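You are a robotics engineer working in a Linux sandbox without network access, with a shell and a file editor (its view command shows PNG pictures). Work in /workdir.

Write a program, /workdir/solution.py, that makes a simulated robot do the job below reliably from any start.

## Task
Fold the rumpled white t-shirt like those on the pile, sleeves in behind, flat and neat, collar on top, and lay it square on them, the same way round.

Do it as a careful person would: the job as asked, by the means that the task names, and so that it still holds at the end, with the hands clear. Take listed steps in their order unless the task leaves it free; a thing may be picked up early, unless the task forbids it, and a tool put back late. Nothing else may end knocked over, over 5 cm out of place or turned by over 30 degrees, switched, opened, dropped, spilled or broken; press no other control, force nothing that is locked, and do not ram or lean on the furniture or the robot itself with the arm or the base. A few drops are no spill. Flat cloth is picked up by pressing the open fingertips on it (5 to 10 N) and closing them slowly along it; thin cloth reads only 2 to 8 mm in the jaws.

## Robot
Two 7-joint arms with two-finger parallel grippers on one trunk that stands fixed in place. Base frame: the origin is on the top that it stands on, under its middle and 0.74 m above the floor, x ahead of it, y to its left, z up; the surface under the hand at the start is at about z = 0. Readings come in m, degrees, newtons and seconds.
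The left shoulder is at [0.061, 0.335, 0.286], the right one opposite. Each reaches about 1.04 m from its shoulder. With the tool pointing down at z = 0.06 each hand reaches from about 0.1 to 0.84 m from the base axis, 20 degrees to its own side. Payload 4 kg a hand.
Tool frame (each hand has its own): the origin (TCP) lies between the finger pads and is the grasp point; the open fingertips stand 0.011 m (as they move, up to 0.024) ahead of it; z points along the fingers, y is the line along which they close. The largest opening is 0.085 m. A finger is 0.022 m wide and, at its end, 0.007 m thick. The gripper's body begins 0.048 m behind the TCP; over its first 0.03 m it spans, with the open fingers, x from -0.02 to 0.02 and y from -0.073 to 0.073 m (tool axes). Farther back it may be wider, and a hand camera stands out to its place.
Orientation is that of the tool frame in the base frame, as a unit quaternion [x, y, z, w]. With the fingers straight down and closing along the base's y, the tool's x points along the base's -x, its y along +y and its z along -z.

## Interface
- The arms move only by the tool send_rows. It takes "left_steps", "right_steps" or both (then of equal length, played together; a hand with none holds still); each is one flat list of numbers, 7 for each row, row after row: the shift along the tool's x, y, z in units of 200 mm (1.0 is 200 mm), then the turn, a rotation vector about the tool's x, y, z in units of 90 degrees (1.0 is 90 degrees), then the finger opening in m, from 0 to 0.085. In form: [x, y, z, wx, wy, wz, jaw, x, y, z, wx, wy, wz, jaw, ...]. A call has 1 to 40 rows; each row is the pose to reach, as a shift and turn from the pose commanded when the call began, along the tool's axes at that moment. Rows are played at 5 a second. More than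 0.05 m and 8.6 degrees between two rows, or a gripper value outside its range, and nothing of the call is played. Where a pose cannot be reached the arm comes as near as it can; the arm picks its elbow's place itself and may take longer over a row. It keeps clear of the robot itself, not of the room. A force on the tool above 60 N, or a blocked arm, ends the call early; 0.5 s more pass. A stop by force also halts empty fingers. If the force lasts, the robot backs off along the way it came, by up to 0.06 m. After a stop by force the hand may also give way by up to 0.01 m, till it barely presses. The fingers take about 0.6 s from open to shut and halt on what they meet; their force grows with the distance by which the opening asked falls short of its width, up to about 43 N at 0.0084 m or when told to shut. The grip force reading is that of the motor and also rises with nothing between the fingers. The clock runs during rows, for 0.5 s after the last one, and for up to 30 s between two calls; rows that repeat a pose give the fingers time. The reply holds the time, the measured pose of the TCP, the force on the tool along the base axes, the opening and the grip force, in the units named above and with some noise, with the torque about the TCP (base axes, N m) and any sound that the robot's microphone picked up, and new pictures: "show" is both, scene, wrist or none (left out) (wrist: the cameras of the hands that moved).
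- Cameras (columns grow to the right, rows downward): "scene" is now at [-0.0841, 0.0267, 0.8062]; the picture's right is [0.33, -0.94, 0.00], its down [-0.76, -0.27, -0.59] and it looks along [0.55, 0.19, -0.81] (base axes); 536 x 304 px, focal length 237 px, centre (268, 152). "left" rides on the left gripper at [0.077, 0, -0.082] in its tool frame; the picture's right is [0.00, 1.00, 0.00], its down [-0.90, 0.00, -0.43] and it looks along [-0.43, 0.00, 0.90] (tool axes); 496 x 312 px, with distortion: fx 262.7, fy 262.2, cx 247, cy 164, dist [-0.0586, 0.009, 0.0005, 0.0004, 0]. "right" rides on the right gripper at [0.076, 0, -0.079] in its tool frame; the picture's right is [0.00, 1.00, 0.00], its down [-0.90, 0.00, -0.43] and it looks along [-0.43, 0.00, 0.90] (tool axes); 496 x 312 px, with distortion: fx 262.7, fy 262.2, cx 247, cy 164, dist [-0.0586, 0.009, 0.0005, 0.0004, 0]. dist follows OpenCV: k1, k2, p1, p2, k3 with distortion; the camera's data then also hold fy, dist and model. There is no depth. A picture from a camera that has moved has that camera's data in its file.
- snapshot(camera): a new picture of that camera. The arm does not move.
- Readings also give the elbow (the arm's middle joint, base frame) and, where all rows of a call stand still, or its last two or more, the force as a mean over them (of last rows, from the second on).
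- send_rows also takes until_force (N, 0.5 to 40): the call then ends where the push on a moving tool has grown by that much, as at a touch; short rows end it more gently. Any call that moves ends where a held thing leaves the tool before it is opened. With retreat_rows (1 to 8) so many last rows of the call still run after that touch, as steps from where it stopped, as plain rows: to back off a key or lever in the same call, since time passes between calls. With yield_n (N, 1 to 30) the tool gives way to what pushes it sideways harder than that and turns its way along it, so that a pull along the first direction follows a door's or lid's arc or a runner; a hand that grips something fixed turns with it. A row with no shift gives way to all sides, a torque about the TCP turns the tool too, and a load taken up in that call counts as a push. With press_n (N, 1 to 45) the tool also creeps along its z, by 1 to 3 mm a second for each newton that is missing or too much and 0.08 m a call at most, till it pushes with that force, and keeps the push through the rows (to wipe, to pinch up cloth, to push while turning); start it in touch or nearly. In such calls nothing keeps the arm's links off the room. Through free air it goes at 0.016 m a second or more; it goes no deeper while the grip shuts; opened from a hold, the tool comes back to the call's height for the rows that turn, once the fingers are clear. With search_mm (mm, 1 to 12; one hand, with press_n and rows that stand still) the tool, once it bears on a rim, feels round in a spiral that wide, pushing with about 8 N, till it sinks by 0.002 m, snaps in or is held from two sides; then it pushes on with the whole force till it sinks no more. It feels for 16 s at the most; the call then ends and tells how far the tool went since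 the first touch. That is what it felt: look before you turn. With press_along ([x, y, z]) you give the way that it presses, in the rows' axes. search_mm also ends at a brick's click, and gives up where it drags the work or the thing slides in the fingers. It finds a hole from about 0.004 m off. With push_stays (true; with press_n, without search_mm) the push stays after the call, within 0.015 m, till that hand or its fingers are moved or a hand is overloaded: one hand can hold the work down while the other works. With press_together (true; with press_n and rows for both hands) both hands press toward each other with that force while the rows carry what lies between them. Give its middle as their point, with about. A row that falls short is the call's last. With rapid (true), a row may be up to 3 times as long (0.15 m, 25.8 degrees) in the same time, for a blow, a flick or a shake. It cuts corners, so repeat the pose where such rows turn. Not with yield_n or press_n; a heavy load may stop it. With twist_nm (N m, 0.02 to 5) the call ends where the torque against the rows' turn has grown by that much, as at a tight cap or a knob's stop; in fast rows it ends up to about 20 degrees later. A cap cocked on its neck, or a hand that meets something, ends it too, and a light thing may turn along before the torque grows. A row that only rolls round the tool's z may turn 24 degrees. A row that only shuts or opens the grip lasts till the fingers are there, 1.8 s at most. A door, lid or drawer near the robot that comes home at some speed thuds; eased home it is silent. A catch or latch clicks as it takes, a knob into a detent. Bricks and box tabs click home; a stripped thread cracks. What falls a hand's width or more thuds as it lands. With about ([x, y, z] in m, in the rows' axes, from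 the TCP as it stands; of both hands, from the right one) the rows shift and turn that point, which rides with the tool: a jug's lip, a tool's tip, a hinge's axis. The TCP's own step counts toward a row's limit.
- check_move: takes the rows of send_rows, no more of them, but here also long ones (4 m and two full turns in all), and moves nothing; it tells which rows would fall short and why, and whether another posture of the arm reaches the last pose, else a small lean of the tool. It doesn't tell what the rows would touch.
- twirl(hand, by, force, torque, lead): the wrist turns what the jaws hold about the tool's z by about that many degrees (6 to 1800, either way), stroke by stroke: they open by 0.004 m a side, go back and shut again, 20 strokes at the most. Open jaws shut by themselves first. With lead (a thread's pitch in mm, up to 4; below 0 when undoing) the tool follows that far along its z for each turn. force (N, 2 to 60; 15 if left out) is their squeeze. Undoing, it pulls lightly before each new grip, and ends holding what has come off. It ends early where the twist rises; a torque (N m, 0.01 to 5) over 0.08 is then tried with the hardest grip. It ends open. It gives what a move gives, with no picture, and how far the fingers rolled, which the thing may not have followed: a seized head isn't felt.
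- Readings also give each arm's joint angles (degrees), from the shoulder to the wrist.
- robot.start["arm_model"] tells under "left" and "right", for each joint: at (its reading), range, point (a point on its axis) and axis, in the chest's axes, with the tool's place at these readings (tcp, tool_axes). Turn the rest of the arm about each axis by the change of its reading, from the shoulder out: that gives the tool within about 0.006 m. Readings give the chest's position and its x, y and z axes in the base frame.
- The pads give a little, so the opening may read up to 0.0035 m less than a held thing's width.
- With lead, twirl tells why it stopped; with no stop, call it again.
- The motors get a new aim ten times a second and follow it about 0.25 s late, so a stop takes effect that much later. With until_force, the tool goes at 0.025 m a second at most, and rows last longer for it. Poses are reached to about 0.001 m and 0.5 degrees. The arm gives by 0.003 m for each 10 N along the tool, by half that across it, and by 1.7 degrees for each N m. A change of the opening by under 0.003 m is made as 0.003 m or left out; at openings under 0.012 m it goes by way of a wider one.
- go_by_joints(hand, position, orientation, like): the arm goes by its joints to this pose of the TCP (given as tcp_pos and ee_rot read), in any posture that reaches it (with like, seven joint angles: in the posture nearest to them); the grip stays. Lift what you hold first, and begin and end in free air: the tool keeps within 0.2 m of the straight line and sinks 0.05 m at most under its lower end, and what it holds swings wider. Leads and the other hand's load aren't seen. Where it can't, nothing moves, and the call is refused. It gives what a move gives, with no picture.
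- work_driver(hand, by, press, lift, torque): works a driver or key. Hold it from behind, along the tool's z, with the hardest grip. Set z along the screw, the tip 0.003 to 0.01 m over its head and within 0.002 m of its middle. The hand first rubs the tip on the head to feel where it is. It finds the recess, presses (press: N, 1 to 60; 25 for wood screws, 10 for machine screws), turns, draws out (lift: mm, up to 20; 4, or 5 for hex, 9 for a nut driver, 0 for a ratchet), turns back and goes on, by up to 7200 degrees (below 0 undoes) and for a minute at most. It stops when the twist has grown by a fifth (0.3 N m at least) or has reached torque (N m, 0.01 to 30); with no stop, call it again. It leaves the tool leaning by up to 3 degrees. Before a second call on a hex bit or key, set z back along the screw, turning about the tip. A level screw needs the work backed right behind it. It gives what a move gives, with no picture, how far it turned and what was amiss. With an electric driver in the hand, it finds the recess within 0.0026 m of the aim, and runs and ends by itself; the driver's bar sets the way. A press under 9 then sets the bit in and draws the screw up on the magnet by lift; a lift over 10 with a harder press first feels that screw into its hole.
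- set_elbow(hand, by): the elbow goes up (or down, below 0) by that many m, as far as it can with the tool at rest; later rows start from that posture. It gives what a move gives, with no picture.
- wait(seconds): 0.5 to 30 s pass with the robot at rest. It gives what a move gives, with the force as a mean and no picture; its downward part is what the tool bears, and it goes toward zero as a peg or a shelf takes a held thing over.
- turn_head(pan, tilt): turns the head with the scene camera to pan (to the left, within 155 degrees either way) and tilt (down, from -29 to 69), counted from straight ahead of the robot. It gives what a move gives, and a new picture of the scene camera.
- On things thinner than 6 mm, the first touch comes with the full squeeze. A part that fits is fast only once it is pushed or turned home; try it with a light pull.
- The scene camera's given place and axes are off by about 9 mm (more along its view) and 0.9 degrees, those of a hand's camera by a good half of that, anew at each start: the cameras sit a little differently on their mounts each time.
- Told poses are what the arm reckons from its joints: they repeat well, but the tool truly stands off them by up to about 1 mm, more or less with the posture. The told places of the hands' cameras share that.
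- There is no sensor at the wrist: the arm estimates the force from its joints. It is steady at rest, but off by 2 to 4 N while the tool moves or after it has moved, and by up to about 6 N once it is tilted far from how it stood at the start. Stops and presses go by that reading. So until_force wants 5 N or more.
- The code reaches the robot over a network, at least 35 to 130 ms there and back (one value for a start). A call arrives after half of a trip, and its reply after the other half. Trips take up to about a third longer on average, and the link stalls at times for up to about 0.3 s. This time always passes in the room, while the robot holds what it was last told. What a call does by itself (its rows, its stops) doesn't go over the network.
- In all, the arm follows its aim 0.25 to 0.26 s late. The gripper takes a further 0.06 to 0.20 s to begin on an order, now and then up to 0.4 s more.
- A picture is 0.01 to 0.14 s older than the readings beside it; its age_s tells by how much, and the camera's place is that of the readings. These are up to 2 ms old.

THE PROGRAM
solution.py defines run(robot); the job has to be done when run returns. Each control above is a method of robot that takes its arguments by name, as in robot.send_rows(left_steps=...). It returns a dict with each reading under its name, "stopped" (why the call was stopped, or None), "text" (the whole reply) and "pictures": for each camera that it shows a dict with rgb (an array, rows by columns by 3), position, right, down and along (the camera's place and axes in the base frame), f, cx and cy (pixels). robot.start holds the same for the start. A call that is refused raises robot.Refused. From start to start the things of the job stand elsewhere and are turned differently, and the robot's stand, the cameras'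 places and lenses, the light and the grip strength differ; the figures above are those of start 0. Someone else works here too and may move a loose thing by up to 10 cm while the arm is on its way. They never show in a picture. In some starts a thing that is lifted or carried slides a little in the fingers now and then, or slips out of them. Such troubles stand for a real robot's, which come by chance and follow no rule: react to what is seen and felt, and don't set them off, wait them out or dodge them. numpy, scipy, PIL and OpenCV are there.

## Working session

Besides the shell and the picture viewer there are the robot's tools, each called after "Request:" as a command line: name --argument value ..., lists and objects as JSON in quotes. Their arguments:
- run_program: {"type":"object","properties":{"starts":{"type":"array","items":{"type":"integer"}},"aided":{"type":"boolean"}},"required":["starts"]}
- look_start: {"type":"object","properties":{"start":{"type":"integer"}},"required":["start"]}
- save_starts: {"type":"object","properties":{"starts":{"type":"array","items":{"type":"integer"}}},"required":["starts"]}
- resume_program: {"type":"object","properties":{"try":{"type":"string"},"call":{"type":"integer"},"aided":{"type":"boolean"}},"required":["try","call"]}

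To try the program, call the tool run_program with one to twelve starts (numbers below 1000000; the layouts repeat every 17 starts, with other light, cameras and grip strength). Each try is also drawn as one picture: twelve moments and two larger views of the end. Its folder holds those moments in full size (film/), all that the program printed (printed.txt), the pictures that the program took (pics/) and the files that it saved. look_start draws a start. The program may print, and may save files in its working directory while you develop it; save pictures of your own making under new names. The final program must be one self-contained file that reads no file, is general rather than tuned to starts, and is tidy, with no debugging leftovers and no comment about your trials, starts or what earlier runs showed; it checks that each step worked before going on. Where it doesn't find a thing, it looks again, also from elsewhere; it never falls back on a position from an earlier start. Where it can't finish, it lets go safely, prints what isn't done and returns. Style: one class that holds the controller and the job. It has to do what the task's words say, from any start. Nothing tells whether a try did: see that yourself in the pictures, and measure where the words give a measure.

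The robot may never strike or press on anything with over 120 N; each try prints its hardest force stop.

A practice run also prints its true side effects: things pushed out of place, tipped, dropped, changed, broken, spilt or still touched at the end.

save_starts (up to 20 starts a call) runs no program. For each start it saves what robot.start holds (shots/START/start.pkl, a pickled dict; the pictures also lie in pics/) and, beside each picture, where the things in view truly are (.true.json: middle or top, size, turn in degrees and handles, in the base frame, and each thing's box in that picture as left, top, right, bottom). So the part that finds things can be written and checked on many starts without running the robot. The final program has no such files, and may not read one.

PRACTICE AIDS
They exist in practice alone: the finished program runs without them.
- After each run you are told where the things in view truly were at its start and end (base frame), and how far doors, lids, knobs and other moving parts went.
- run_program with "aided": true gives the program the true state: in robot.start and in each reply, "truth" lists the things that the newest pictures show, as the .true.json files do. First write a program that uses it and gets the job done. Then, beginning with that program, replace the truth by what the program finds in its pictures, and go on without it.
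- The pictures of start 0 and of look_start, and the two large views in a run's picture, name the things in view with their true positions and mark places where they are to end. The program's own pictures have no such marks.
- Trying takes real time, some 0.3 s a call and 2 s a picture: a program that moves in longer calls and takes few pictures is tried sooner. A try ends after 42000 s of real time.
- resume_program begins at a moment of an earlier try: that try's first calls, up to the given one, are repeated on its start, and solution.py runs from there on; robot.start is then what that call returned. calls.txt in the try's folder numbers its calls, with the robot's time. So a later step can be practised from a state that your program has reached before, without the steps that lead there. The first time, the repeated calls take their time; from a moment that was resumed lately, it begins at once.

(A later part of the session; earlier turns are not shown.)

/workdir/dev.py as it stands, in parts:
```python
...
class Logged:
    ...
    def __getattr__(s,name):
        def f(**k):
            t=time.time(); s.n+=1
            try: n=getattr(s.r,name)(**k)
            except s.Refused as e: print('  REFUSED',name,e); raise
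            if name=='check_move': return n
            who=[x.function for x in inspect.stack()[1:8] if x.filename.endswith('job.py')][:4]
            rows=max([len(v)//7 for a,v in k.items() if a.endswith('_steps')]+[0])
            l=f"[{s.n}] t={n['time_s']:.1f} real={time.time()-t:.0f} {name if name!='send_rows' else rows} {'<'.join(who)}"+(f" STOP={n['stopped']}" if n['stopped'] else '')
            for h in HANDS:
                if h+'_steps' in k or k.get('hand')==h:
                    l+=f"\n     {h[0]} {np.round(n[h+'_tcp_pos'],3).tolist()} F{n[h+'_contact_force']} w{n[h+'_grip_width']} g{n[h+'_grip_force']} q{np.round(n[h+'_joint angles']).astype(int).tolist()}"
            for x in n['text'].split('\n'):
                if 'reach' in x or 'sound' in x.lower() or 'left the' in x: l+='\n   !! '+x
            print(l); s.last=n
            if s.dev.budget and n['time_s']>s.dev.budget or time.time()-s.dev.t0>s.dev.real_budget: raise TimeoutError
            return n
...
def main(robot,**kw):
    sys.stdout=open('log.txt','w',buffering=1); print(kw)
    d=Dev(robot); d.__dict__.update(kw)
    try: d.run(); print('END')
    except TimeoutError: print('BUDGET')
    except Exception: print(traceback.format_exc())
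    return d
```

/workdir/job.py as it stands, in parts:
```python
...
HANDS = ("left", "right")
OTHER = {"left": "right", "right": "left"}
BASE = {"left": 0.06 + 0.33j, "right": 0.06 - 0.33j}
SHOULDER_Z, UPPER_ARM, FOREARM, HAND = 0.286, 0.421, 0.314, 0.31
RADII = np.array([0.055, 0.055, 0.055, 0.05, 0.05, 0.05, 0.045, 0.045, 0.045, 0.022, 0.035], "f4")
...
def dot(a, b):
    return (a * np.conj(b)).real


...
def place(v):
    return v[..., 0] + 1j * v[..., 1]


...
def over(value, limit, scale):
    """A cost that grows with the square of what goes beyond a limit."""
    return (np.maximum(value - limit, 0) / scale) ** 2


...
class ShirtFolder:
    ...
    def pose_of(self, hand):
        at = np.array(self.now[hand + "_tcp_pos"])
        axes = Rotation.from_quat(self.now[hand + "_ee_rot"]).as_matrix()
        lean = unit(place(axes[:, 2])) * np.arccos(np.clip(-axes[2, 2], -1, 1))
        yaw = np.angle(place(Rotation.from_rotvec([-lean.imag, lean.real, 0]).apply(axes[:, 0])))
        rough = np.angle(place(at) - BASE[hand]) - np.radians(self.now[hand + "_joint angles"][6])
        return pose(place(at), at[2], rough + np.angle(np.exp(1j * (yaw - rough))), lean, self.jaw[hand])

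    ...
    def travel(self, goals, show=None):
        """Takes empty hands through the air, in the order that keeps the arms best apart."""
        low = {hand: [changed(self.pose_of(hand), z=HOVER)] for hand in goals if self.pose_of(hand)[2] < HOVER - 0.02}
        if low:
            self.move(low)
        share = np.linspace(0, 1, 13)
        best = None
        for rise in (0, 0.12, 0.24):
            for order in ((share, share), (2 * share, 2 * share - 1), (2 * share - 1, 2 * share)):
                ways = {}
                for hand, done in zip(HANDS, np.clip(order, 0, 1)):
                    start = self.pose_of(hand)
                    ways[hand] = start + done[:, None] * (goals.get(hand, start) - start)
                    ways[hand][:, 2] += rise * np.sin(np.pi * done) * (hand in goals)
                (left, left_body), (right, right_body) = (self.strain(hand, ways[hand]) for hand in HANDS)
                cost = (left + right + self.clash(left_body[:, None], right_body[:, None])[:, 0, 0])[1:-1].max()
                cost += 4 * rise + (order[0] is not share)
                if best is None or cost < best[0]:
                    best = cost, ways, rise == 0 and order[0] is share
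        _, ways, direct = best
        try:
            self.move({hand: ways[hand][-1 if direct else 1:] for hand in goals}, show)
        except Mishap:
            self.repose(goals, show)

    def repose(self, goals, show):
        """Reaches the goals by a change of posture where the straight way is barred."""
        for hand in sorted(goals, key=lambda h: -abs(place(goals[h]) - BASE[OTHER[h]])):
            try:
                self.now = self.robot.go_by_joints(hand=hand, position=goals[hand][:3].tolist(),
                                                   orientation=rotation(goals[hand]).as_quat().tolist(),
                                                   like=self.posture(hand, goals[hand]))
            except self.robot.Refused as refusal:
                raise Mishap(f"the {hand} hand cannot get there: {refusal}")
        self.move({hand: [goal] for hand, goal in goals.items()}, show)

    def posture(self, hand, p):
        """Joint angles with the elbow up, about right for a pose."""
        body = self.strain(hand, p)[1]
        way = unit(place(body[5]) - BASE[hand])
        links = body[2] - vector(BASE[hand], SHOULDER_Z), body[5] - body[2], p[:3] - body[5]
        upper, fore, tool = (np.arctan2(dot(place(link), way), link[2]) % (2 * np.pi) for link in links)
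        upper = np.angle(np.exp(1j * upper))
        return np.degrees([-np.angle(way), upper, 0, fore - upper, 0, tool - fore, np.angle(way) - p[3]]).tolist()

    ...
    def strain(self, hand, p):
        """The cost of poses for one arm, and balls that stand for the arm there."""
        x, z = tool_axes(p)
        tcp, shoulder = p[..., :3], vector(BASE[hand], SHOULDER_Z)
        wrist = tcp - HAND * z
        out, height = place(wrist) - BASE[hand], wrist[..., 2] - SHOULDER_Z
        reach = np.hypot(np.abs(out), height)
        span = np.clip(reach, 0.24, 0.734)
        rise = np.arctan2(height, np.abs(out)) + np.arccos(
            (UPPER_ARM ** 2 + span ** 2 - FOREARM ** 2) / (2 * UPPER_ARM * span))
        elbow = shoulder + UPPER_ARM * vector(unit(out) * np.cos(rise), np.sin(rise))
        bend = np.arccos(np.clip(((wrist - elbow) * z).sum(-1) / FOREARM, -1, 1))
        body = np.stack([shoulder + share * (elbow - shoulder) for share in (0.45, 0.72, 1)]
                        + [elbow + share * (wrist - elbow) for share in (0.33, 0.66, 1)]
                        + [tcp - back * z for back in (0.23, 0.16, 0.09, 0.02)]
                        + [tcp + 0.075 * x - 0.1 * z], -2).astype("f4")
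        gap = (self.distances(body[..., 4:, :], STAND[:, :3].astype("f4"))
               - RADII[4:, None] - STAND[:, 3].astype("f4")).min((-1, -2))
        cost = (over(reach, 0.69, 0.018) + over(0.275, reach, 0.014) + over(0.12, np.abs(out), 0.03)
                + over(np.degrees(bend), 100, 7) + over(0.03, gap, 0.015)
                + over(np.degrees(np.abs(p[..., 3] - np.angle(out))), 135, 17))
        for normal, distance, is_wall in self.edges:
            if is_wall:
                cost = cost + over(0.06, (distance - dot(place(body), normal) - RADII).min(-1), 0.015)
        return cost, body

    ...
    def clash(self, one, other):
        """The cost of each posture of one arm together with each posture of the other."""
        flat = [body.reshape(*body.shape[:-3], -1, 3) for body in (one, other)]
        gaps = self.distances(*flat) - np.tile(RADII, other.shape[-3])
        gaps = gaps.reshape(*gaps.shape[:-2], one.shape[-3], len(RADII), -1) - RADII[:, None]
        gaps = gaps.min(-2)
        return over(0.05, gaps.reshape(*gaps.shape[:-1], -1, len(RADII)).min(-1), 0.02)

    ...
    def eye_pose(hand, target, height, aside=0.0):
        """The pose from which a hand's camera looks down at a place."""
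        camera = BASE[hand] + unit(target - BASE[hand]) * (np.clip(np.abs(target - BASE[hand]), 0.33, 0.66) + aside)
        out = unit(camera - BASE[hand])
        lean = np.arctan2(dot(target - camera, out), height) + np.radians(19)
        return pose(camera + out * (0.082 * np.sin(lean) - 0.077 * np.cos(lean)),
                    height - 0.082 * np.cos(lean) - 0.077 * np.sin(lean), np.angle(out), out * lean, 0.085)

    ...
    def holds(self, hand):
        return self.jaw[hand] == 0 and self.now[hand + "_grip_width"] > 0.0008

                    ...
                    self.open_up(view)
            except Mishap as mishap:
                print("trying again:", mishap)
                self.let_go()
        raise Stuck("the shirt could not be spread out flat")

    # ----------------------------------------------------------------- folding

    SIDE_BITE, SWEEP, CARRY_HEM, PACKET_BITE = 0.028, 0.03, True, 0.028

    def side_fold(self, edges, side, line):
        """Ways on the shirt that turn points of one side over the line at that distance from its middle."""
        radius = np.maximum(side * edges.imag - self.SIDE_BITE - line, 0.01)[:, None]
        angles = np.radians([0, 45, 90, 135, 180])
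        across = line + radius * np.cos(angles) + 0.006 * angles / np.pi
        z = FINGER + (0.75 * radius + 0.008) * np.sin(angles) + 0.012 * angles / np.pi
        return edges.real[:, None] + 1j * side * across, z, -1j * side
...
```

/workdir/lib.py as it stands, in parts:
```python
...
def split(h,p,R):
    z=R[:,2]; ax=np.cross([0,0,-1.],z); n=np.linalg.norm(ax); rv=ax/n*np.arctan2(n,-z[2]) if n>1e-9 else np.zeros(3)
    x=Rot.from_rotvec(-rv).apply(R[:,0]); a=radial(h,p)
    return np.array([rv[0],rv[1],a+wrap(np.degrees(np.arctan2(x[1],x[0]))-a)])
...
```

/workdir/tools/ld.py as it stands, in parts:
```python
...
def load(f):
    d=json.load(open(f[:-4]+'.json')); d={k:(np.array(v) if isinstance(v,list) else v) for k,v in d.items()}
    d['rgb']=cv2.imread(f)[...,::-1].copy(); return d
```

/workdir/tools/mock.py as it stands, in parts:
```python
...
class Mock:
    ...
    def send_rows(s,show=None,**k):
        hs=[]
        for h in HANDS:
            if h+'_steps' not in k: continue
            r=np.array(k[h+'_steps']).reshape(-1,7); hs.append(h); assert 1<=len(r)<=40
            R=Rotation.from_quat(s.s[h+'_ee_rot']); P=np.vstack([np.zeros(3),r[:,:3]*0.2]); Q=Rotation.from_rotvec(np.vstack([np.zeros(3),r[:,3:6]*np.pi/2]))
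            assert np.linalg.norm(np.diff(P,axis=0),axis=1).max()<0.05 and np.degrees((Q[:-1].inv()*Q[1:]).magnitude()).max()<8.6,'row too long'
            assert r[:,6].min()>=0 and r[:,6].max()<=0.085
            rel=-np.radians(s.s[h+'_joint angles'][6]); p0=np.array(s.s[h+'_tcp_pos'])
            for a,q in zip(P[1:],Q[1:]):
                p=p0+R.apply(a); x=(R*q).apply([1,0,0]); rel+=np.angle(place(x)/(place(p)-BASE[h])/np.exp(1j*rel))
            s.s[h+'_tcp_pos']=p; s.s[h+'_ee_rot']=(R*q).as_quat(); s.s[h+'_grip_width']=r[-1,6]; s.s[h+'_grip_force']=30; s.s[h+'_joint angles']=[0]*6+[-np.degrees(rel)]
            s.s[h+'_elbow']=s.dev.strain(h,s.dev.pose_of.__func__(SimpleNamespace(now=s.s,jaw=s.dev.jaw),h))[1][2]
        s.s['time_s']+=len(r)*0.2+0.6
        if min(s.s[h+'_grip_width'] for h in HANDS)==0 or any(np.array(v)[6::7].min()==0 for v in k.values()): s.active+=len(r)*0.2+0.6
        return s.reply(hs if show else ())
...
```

```bash
cd /workdir; python - <<'E'
import pickle,numpy as np
st=pickle.load(open('shots/0/start.pkl','rb')); print(st['arm_model']['right'])
for k in range(17):
    st=pickle.load(open(f'shots/{k}/start.pkl','rb')); print(k,[(np.round(st[h+'_tcp_pos'],2).tolist(),np.round(st[h+'_joint angles']).astype(int).tolist()) for h in('left','right')])
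E
grep -A2 -m6 '^\[' runs/007_start37/log.txt | grep -v TRUE | cut -c1-200
```

```text
{'at': [53.85, 26.54, 4.34, 72.93, -1.99, 80.58, 130.34], 'range': [[-175.0, 175.0], [-126.0, 126.0], [-175.0, 175.0], [2.0, 145.0], [-175.0, 175.0], [-117.0, 117.0], [-175.0, 175.0]], 'point': [[0.06, -0.33, -0.1283], [0.0643, -0.3332, 0.0], [0.125, -0.261, 0.1882], [0.1755, -0.181, 0.3762], [0.3038, -0.0202, 0.3419], [0.3713, 0.0595, 0.3246], [0.3712, 0.0598, 0.1572]], 'axis': [[0.0, 0.0, 1.0], [-0.8075, 0.5899, 0.0], [-0.2636, -0.3609, -0.8946], [-0.7652, 0.6429, -0.0338], [-0.6388, -0.7518, 0.1634], [-0.762, 0.6476, 0.0005], [0.0003, -0.0005, 1.0]], 'slides': [False, False, False, False, False, False, False], 'tcp': [0.3711, 0.0598, 0.0151], 'tool_axes': [[-1.0, 0.0003, 0.0003], [0.0003, 1.0, 0.0005], [-0.0003, 0.0005, -1.0]]}
0 [([0.44, 0.49, 0.35], [13, 16, 49, 85, -12, 85, -144]), ([0.37, 0.06, 0.3], [54, 26, 4, 73, -2, 81, 130])]
1 [([0.47, 0.62, 0.28], [-15, 29, 34, 77, -16, 79, -131]), ([0.38, 0.0, 0.33], [48, 20, 2, 77, -1, 83, 134])]
2 [([0.42, 0.48, 0.29], [3, 13, 33, 96, -8, 73, -148]), ([0.37, 0.07, 0.23], [50, 30, -2, 80, 1, 70, 127])]
3 [([0.54, 0.09, 0.26], [10, 36, -30, 71, 18, 78, 141]), ([0.42, -0.2, 0.34], [-26, 18, -62, 88, 16, 84, 143])]
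4 [([0.46, -0.05, 0.36], [43, 35, -3, 47, 2, 98, 135]), ([0.45, -0.63, 0.3], [-23, 27, 24, 75, -11, 80, -134])]
5 [([0.46, -0.01, 0.36], [33, 31, -15, 55, 8, 95, 135]), ([0.35, -0.54, 0.35], [-17, 6, 22, 93, -2, 81, -141])]
6 [([0.43, 0.45, 0.28], [29, 19, 63, 99, -18, 73, -142]), ([0.37, 0.04, 0.27], [47, 26, -4, 80, 2, 74, 129])]
7 [([0.39, 0.43, 0.34], [3, 4, 21, 96, -1, 80, -161]), ([0.38, 0.01, 0.31], [47, 22, 0, 79, 0, 80, 133])]
8 [([0.46, -0.06, 0.36], [36, 37, -21, 45, 13, 99, 129]), ([0.35, -0.52, 0.35], [-10, 5, 26, 94, -2, 82, -144])]
9 [([0.46, 0.49, 0.35], [17, 20, 56, 82, -17, 86, -141]), ([0.37, 0.07, 0.31], [53, 28, 1, 69, 0, 83, 128])]
10 [([0.45, -0.07, 0.36], [44, 37, -5, 44, 3, 99, 133]), ([0.45, -0.61, 0.27], [-21, 25, 22, 82, -10, 75, -136])]
11 [([0.46, 0.48, 0.34], [14, 19, 49, 84, -14, 84, -145]), ([0.38, 0.02, 0.3], [49, 23, 1, 78, 0, 79, 132])]
12 [([0.37, -0.06, 0.25], [53, 28, 4, 80, -2, 73, 130]), ([0.43, -0.65, 0.28], [-28, 26, 20, 78, -9, 76, -132])]
13 [([0.42, 0.63, 0.27], [-30, 23, 14, 85, -6, 73, -135]), ([0.37, 0.04, 0.28], [50, 25, 1, 80, 0, 75, 131])]
14 [([0.48, 0.58, 0.3], [-10, 26, 34, 77, -15, 81, -137]), ([0.38, 0.02, 0.32], [48, 22, 0, 75, 0, 82, 132])]
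15 [([0.39, 0.6, 0.31], [-27, 16, 17, 88, -5, 77, -135]), ([0.38, 0.01, 0.35], [48, 21, 1, 73, 0, 86, 133])]
16 [([0.46, -0.06, 0.36], [36, 37, -21, 45, 13, 99, 128]), ([0.43, -0.47, 0.31], [22, 16, 57, 93, -14, 78, -143])]
[3] look t=7.4 real=4.3 stop=None
     left [0.4203, 0.2999, 0.3003] F [1.6, -0.1, -0.8] w 0.0853 g 0.1 q [10.7, 8.3, 7.2, 98.8, -1.1, 73.1, -3.5]
     right [0.2188, -0.1122, 0.3291] F [-0.5, -0.3, -1.1] w 0.0853 g 0.1 q [-46.9, -46.1, -31.8, 124.1, -46.4, 89.6, 73.5]
--
[4] above t=11.8 real=40.6 stop=None
     left [0.4206, 0.2995, 0.3002] F [1.5, -0.2, -0.9] w 0.0853 g 0.1 q [10.8, 8.3, 7.1, 98.8, -1.0, 73.1, -3.4]
     right [0.1676, -0.0222, 0.04] F [-1.1, -0.1, -0.2] w 0.0299 g 0.0 q [-73.4, -44.1, -122.5, 127.7, -60.2, 42.8, -6.1]
--
[5] pressed t=12.8 real=62.3 stop=None
     left [0.4206, 0.2995, 0.3001] F [1.5, -0.2, -0.8] w 0.0853 g 0.1 q [10.8, 8.3, 7.1, 98.8, -1.0, 73.1, -3.4]
     right [0.1676, -0.0213, 0.0353] F [-0.4, -0.5, -0.7] w 0.0299 g 0.0 q [-73.8, -44.8, -123.1, 127.7, -61.2, 42.5, -5.4]
--
[6] pinched t=20.8 real=373.4 stop=None
     left [0.4206, 0.2995, 0.3001] F [1.6, -0.1, -0.8] w 0.0853 g 0.1 q [10.8, 8.3, 7.1, 98.8, -1.0, 73.1, -3.4]
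     right [0.1679, -0.0214, 0.0263] F [-1.8, -1.7, 6.5] w 0.0044 g 2.7 q [-75.3, -45.5, -125.3, 127.9, -62.9, 41.1, -4.1]
--
[7] hang t=25.5 real=160.3 stop=None
     left [0.4206, 0.2995, 0.3001] F [1.6, -0.1, -0.6] w 0.0853 g 0.0 q [10.8, 8.3, 7.1, 98.8, -1.0, 73.1, -3.4]
     right [0.3985, -0.0802, 0.678] F [-1.4, -0.3, -2.1] w 0.0024 g 21.6 q [-99.0, -11.1, -100.9, 37.3, -28.9, 106.7, 14.3]
--
[8] drag t=30.3 real=210.1 stop=None
     left [0.4205, 0.2995, 0.3002] F [1.2, -0.1, -0.1] w 0.0853 g 0.0 q [10.8, 8.3, 7.1, 98.8, -1.0, 73.1, -3.4]
     right [0.4403, -0.359, 0.2496] F [-0.5, 0.8, -0.7] w 0.0024 g 21.7 q [-135.2, -31.0, -101.0, 100.8, -31.9, 75.2, 37.1]
```

```bash
cd /workdir; python - <<'E'
s=open('job.py').read()
def rep(a,b):
    global s
    assert s.count(a)==1,(s.count(a),a); s=s.replace(a,b)
rep("""SHOULDER_Z, UPPER""","""SENSE = {"left": -1, "right": 1}       # how the first and last joints count against the azimuth
SHOULDER_Z, UPPER""")
rep("""- BASE[hand]) - np.radians(self.now[hand + "_joint angles"][6])""","""- BASE[hand]) + SENSE[hand] * np.radians(self.now[hand + "_joint angles"][6])""")
rep("""        return np.degrees([-np.angle(way), upper, 0, fore - upper, 0, tool - fore, np.angle(way) - p[3]]).tolist()""",
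"""        return np.degrees([SENSE[hand] * np.angle(way), upper, 0, fore - upper, 0, tool - fore,
                           SENSE[hand] * (p[3] - np.angle(way))]).tolist()""")
rep("""                + over(np.degrees(bend), 100, 7) + over(0.03, gap, 0.015)
""","""                + over(np.degrees(bend), 100, 7) + over(0.03, gap, 0.015) + over(0.07, tcp[..., 0], 0.05)
""")
rep("np.clip(np.abs(target - BASE[hand]), 0.33, 0.66)","np.clip(np.abs(target - BASE[hand]), 0.39, 0.66)")
rep("""        _, ways, direct = best
        try:
""","""        _, ways, direct = best
        if self.BY_JOINTS and not any(self.holds(hand) for hand in HANDS):
            try:
                return self.repose(goals, show)
            except Mishap:
                pass
        try:
""")
rep("""        for hand in sorted(goals, key=lambda h: -abs(place(goals[h]) - BASE[OTHER[h]])):
            try:
""","""        def hindrance(hand):
            bodies = self.strain(hand, goals[hand][None])[1], self.strain(OTHER[hand], self.pose_of(OTHER[hand])[None])[1]
            return self.clash(*bodies)[0, 0] - abs(place(goals[hand]) - place(self.pose_of(OTHER[hand])))

        for hand in sorted(goals, key=hindrance):
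            if np.abs(goals[hand] - self.pose_of(hand))[:6].max() < 0.03:
                continue
            try:
""")
rep("""    SIDE_BITE, SWEEP,""","""    BY_JOINTS = False
    SIDE_BITE, SWEEP,""")
open('job.py','w').write(s)
s=open('tools/mock.py').read()
rep("rel=-np.radians(","rel=SENSE[h]*np.radians(")
rep("[-np.degrees(rel)]","[SENSE[h]*np.degrees(rel)]")
open('tools/mock.py','w').write(s)
s=open('dev.py').read()
rep("""            for h in HANDS:
                if h+'_steps' in k or""","""            for h in HANDS:
                if h+'_steps' in k or""")
rep("""astype(int).tolist()}"
""","""astype(int).tolist()}"
                    e=np.array(n[h+'_elbow']); m=s.dev.strain(h,ShirtFolder.pose_of(SimpleNamespace(now=n,jaw=s.dev.jaw),h))[1][2]
                    l+=f" de{np.linalg.norm(e-m):.2f} wall{min([d-dot(place(e),nn) for nn,d,w in s.dev.edges if w]+[9]):.2f}"
""")
open('dev.py','w').write(s)
E
cat > solution.py <<'E'
import sys,os
sys.path.insert(0,'/workdir')
import dev
def run(robot):
    k=int(os.getcwd().split('start')[-1].split('_')[0]); v=k//17
    dev.main(robot,dry=True,BY_JOINTS=bool(v%2),shape='DY'[k%3==0],face=[1,-1][k%2],real_budget=900)
E
python tools/mock.py 0,1,3,4,7,10,16,8 "[('D',1),('D',-1),('Y',-1)]"
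```

```text
== 0 D 1 cpu 8 sim 111 active 64 carries 6 max 4.6
      audit ['open_up', 'spread_out', 'run']: left 0.0@0 right 0.0@0 clash 4.6@25 of 32
      best folding place cost 0.64
== 0 D -1 cpu 7 sim 127 active 69 carries 6 max 5.5
      audit ['open_up', 'spread_out', 'run']: left 0.0@0 right 0.0@0 clash 4.6@25 of 32
      best folding place cost 0.64
      audit ['travel', 'pinch', 'fold']: left 0.0@0 right 1.9@13 clash 5.5@18 of 28
      audit ['travel', 'pinch', 'stack']: left 5.1@35 right 0.0@0 clash 0.0@0 of 36
      audit ['pinch', 'stack', 'run']: left 5.1@0 right 0.0@0 clash 0.0@0 of 11
== 0 Y -1 cpu 7 sim 127 active 69 carries 6 max 5.9
      audit ['open_up', 'spread_out', 'run']: left 0.0@0 right 0.0@0 clash 4.6@25 of 32
      audit ['carry', 'lay_face_down', 'spread_out']: left 0.0@0 right 0.4@38 clash 5.9@23 of 39
      best folding place cost 0.64
      audit ['travel', 'pinch', 'fold']: left 0.0@0 right 1.9@13 clash 5.5@18 of 28
      audit ['travel', 'pinch', 'stack']: left 5.1@35 right 0.0@0 clash 0.0@0 of 36
      audit ['pinch', 'stack', 'run']: left 5.1@0 right 0.0@0 clash 0.0@0 of 11
== 1 D 1 cpu 6 sim 112 active 65 carries 6 max 1.8
      best folding place cost 1.58
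== 1 D -1 cpu 6 sim 111 active 65 carries 6 max 4.2
      best folding place cost 1.58
      audit ['carry', 'stack', 'run']: left 4.2@25 right 0.0@0 clash 0.0@0 of 32
== 1 Y -1 cpu 5 sim 116 active 65 carries 6 max 1.8
      best folding place cost 1.58
== 3 D 1 cpu 7 sim 126 active 65 carries 6 max 2.8
      best folding place cost 0.55
== 3 D -1 cpu 6 sim 111 active 62 carries 6 max 5.5
      best folding place cost 0.55
      audit ['travel', 'pinch', 'fold']: left 2.0@17 right 0.0@0 clash 5.5@14 of 18
== 3 Y -1 cpu 6 sim 118 active 62 carries 6 max 3.4
      best folding place cost 0.55
== 4 D 1 cpu 5 sim 121 active 64 carries 6 max 5.3
      audit ['open_up', 'spread_out', 'run']: left 0.0@0 right 1.0@32 clash 5.3@26 of 33
      best folding place cost 7.68
      audit ['pinch', 'fold', 'fold_sides']: left 5.0@3 right 0.3@8 clash 0.0@0 of 11
== 4 D -1 cpu 6 sim 129 active 67 carries 6 max 15.2
      audit ['open_up', 'spread_out', 'run']: left 0.0@0 right 1.0@32 clash 5.3@26 of 33
      audit ['carry', 'lay_face_down', 'spread_out']: left 4.5@26 right 1.6@27 clash 3.7@3 of 47
      best folding place cost 7.68
      audit ['travel', 'watch', 'look']: left 6.3@12 right 0.0@0 clash 0.0@0 of 13
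      audit ['travel', 'pinch', 'fold']: left 7.0@0 right 0.0@0 clash 0.3@23 of 24
      audit ['travel', 'pinch', 'fold']: left 0.0@0 right 15.2@11 clash 1.0@24 of 25
== 4 Y -1 cpu 6 sim 115 active 64 carries 6 max 5.3
      audit ['open_up', 'spread_out', 'run']: left 0.0@0 right 1.0@32 clash 5.3@26 of 33
      best folding place cost 7.68
      audit ['pinch', 'fold', 'fold_sides']: left 5.0@3 right 0.3@8 clash 0.0@0 of 11
== 7 D 1 cpu 5 sim 120 active 66 carries 6 max 33.5
      audit ['open_up', 'spread_out', 'run']: left 0.0@0 right 0.0@0 clash 10.7@29 of 36
      audit ['travel', 'pinch', 'lay_face_down']: left 0.0@0 right 0.0@0 clash 5.0@28 of 36
      best folding place cost 1.98
      audit ['travel', 'pinch', 'fold']: left 0.0@0 right 4.2@10 clash 3.5@8 of 11
      audit ['carry', 'fold', 'fold_sides']: left 0.0@0 right 0.2@0 clash 6.2@13 of 14
      audit ['travel', 'watch', 'look']: left 0.0@13 right 0.0@0 clash 33.5@8 of 28
== 7 D -1 cpu 6 sim 120 active 68 carries 6 max 10.7
      audit ['open_up', 'spread_out', 'run']: left 0.0@0 right 0.0@0 clash 10.7@29 of 36
      best folding place cost 1.98
      audit ['travel', 'pinch', 'fold']: left 0.0@0 right 5.5@11 clash 7.2@8 of 12
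      audit ['travel', 'pinch', 'stack']: left 5.5@35 right 1.4@0 clash 0.0@0 of 36
      audit ['pinch', 'stack', 'run']: left 5.5@1 right 1.4@0 clash 0.0@0 of 11
== 7 Y -1 cpu 5 sim 125 active 68 carries 6 max 10.7
      audit ['open_up', 'spread_out', 'run']: left 0.0@0 right 0.0@0 clash 10.7@29 of 36
      audit ['carry', 'lay_face_down', 'spread_out']: left 0.0@9 right 4.5@19 clash 2.4@25 of 41
      best folding place cost 1.98
      audit ['travel', 'pinch', 'fold']: left 0.0@0 right 5.5@11 clash 7.2@8 of 12
      audit ['travel', 'pinch', 'stack']: left 5.5@35 right 1.4@0 clash 0.0@0 of 36
      audit ['pinch', 'stack', 'run']: left 5.5@0 right 1.4@0 clash 0.0@0 of 11
== 10 D 1 cpu 4 sim 131 active 65 carries 6 max 30.2
      audit ['carry', 'open_up', 'spread_out']: left 1.8@33 right 0.4@0 clash 30.2@10 of 40
      audit ['travel', 'watch', 'look']: left 5.1@12 right 0.0@0 clash 0.0@0 of 13
      best folding place cost 7.65
== 10 D -1 cpu 4 sim 129 active 65 carries 6 max 30.2
      audit ['carry', 'open_up', 'spread_out']: left 1.8@33 right 0.4@0 clash 30.2@10 of 40
      audit ['travel', 'watch', 'look']: left 5.1@12 right 0.0@0 clash 0.0@0 of 13
      best folding place cost 7.65
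== 10 Y -1 cpu 4 sim 128 active 65 carries 6 max 30.2
      audit ['carry', 'open_up', 'spread_out']: left 1.8@33 right 0.4@0 clash 30.2@10 of 40
      audit ['travel', 'watch', 'look']: left 4.6@12 right 0.0@0 clash 0.0@0 of 13
      audit ['carry', 'lay_face_down', 'spread_out']: left 0.1@34 right 0.0@0 clash 4.3@5 of 41
      best folding place cost 7.65
== 16 D 1 cpu 4 sim 118 active 64 carries 6 max 17.5
      audit ['open_up', 'spread_out', 'run']: left 0.0@0 right 0.1@31 clash 5.4@25 of 32
      best folding place cost 7.85
      audit ['travel', 'pinch', 'fold']: left 0.0@0 right 0.0@0 clash 7.5@17 of 24
      audit ['carry', 'fold', 'fold_in_half']: left 5.2@19 right 0.0@0 clash 4.0@11 of 21
      audit ['travel', 'watch', 'look']: left 1.0@0 right 0.0@0 clash 17.5@13 of 24
== 16 D -1 cpu 5 sim 125 active 65 carries 6 max 17.5
      audit ['open_up', 'spread_out', 'run']: left 0.0@0 right 0.1@31 clash 5.4@25 of 32
      best folding place cost 7.85
      audit ['travel', 'pinch', 'fold']: left 0.0@0 right 0.0@0 clash 7.5@17 of 24
      audit ['carry', 'fold', 'fold_in_half']: left 5.2@19 right 0.0@0 clash 4.0@11 of 21
      audit ['travel', 'watch', 'look']: left 1.0@0 right 0.0@0 clash 17.5@13 of 24
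== 16 Y -1 cpu 6 sim 115 active 64 carries 6 max 5.4
      audit ['open_up', 'spread_out', 'run']: left 0.0@0 right 0.1@31 clash 5.4@25 of 32
      best folding place cost 7.85
      audit ['pinch', 'fold', 'fold_sides']: left 5.0@3 right 0.3@8 clash 0.0@0 of 11
== 8 D 1 cpu 5 sim 111 active 66 carries 6 max 8.5
      audit ['open_up', 'spread_out', 'run']: left 0.0@0 right 0.0@0 clash 8.5@26 of 33
      best folding place cost 2.13
      audit ['carry', 'fold', 'fold_in_half']: left 5.1@21 right 3.5@21 clash 2.0@12 of 24
== 8 D -1 cpu 5 sim 114 active 66 carries 6 max 8.5
      audit ['open_up', 'spread_out', 'run']: left 0.0@0 right 0.0@0 clash 8.5@26 of 33
      best folding place cost 2.13
== 8 Y -1 cpu 2 sim 47 active 30 carries 2 max 8.5
      audit ['open_up', 'spread_out', 'run']: left 0.0@0 right 0.0@0 clash 8.5@26 of 33
 Traceback (most recent call last):
  File "/workdir/tools/mock.py", line 53, in <module>
    try: d.run()
         ~~~~~^^
  File "/workdir/job.py", line 1130, in run
    way = self.fold_in_half(*self.fold_sides(*self.spread_out()))
                             ~~~~~~~~~~~~~~~^^^^^^^^^^^^^^^^^^^^
  File "/workdir/job.py", line 1064, in fold_sides
    self.fold(shirt, *self.side_fold(edges, side, line - 0.005 * attempt), self.SIDE_BITE)
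    ~~~~~~~~~^^^^^^^^^^^^^^^^^^^^^^^^^^^^^^^^^^^^^^^^^^^^^^^^^^^^^^^^^^^^^^^^^^^^^^^^^^^^^
  File "/workdir/job.py", line 1034, in fold
    self.carry(dict(zip(hands, poses[0, :, 1:])), dict.fromkeys(hands, self.SWEEP * inward))
    ~~~~~~~~~~^^^^^^^^^^^^^^^^^^^^^^^^^^^^^^^^^^^^^^^^^^^^^^^^^^^^^^^^^^^^^^^^^^^^^^^^^^^^^^
  File "/workdir/dev.py", line 135, in carry
    d=go/s.w
         ^^^
AttributeError: 'M' object has no attribute 'w'
```

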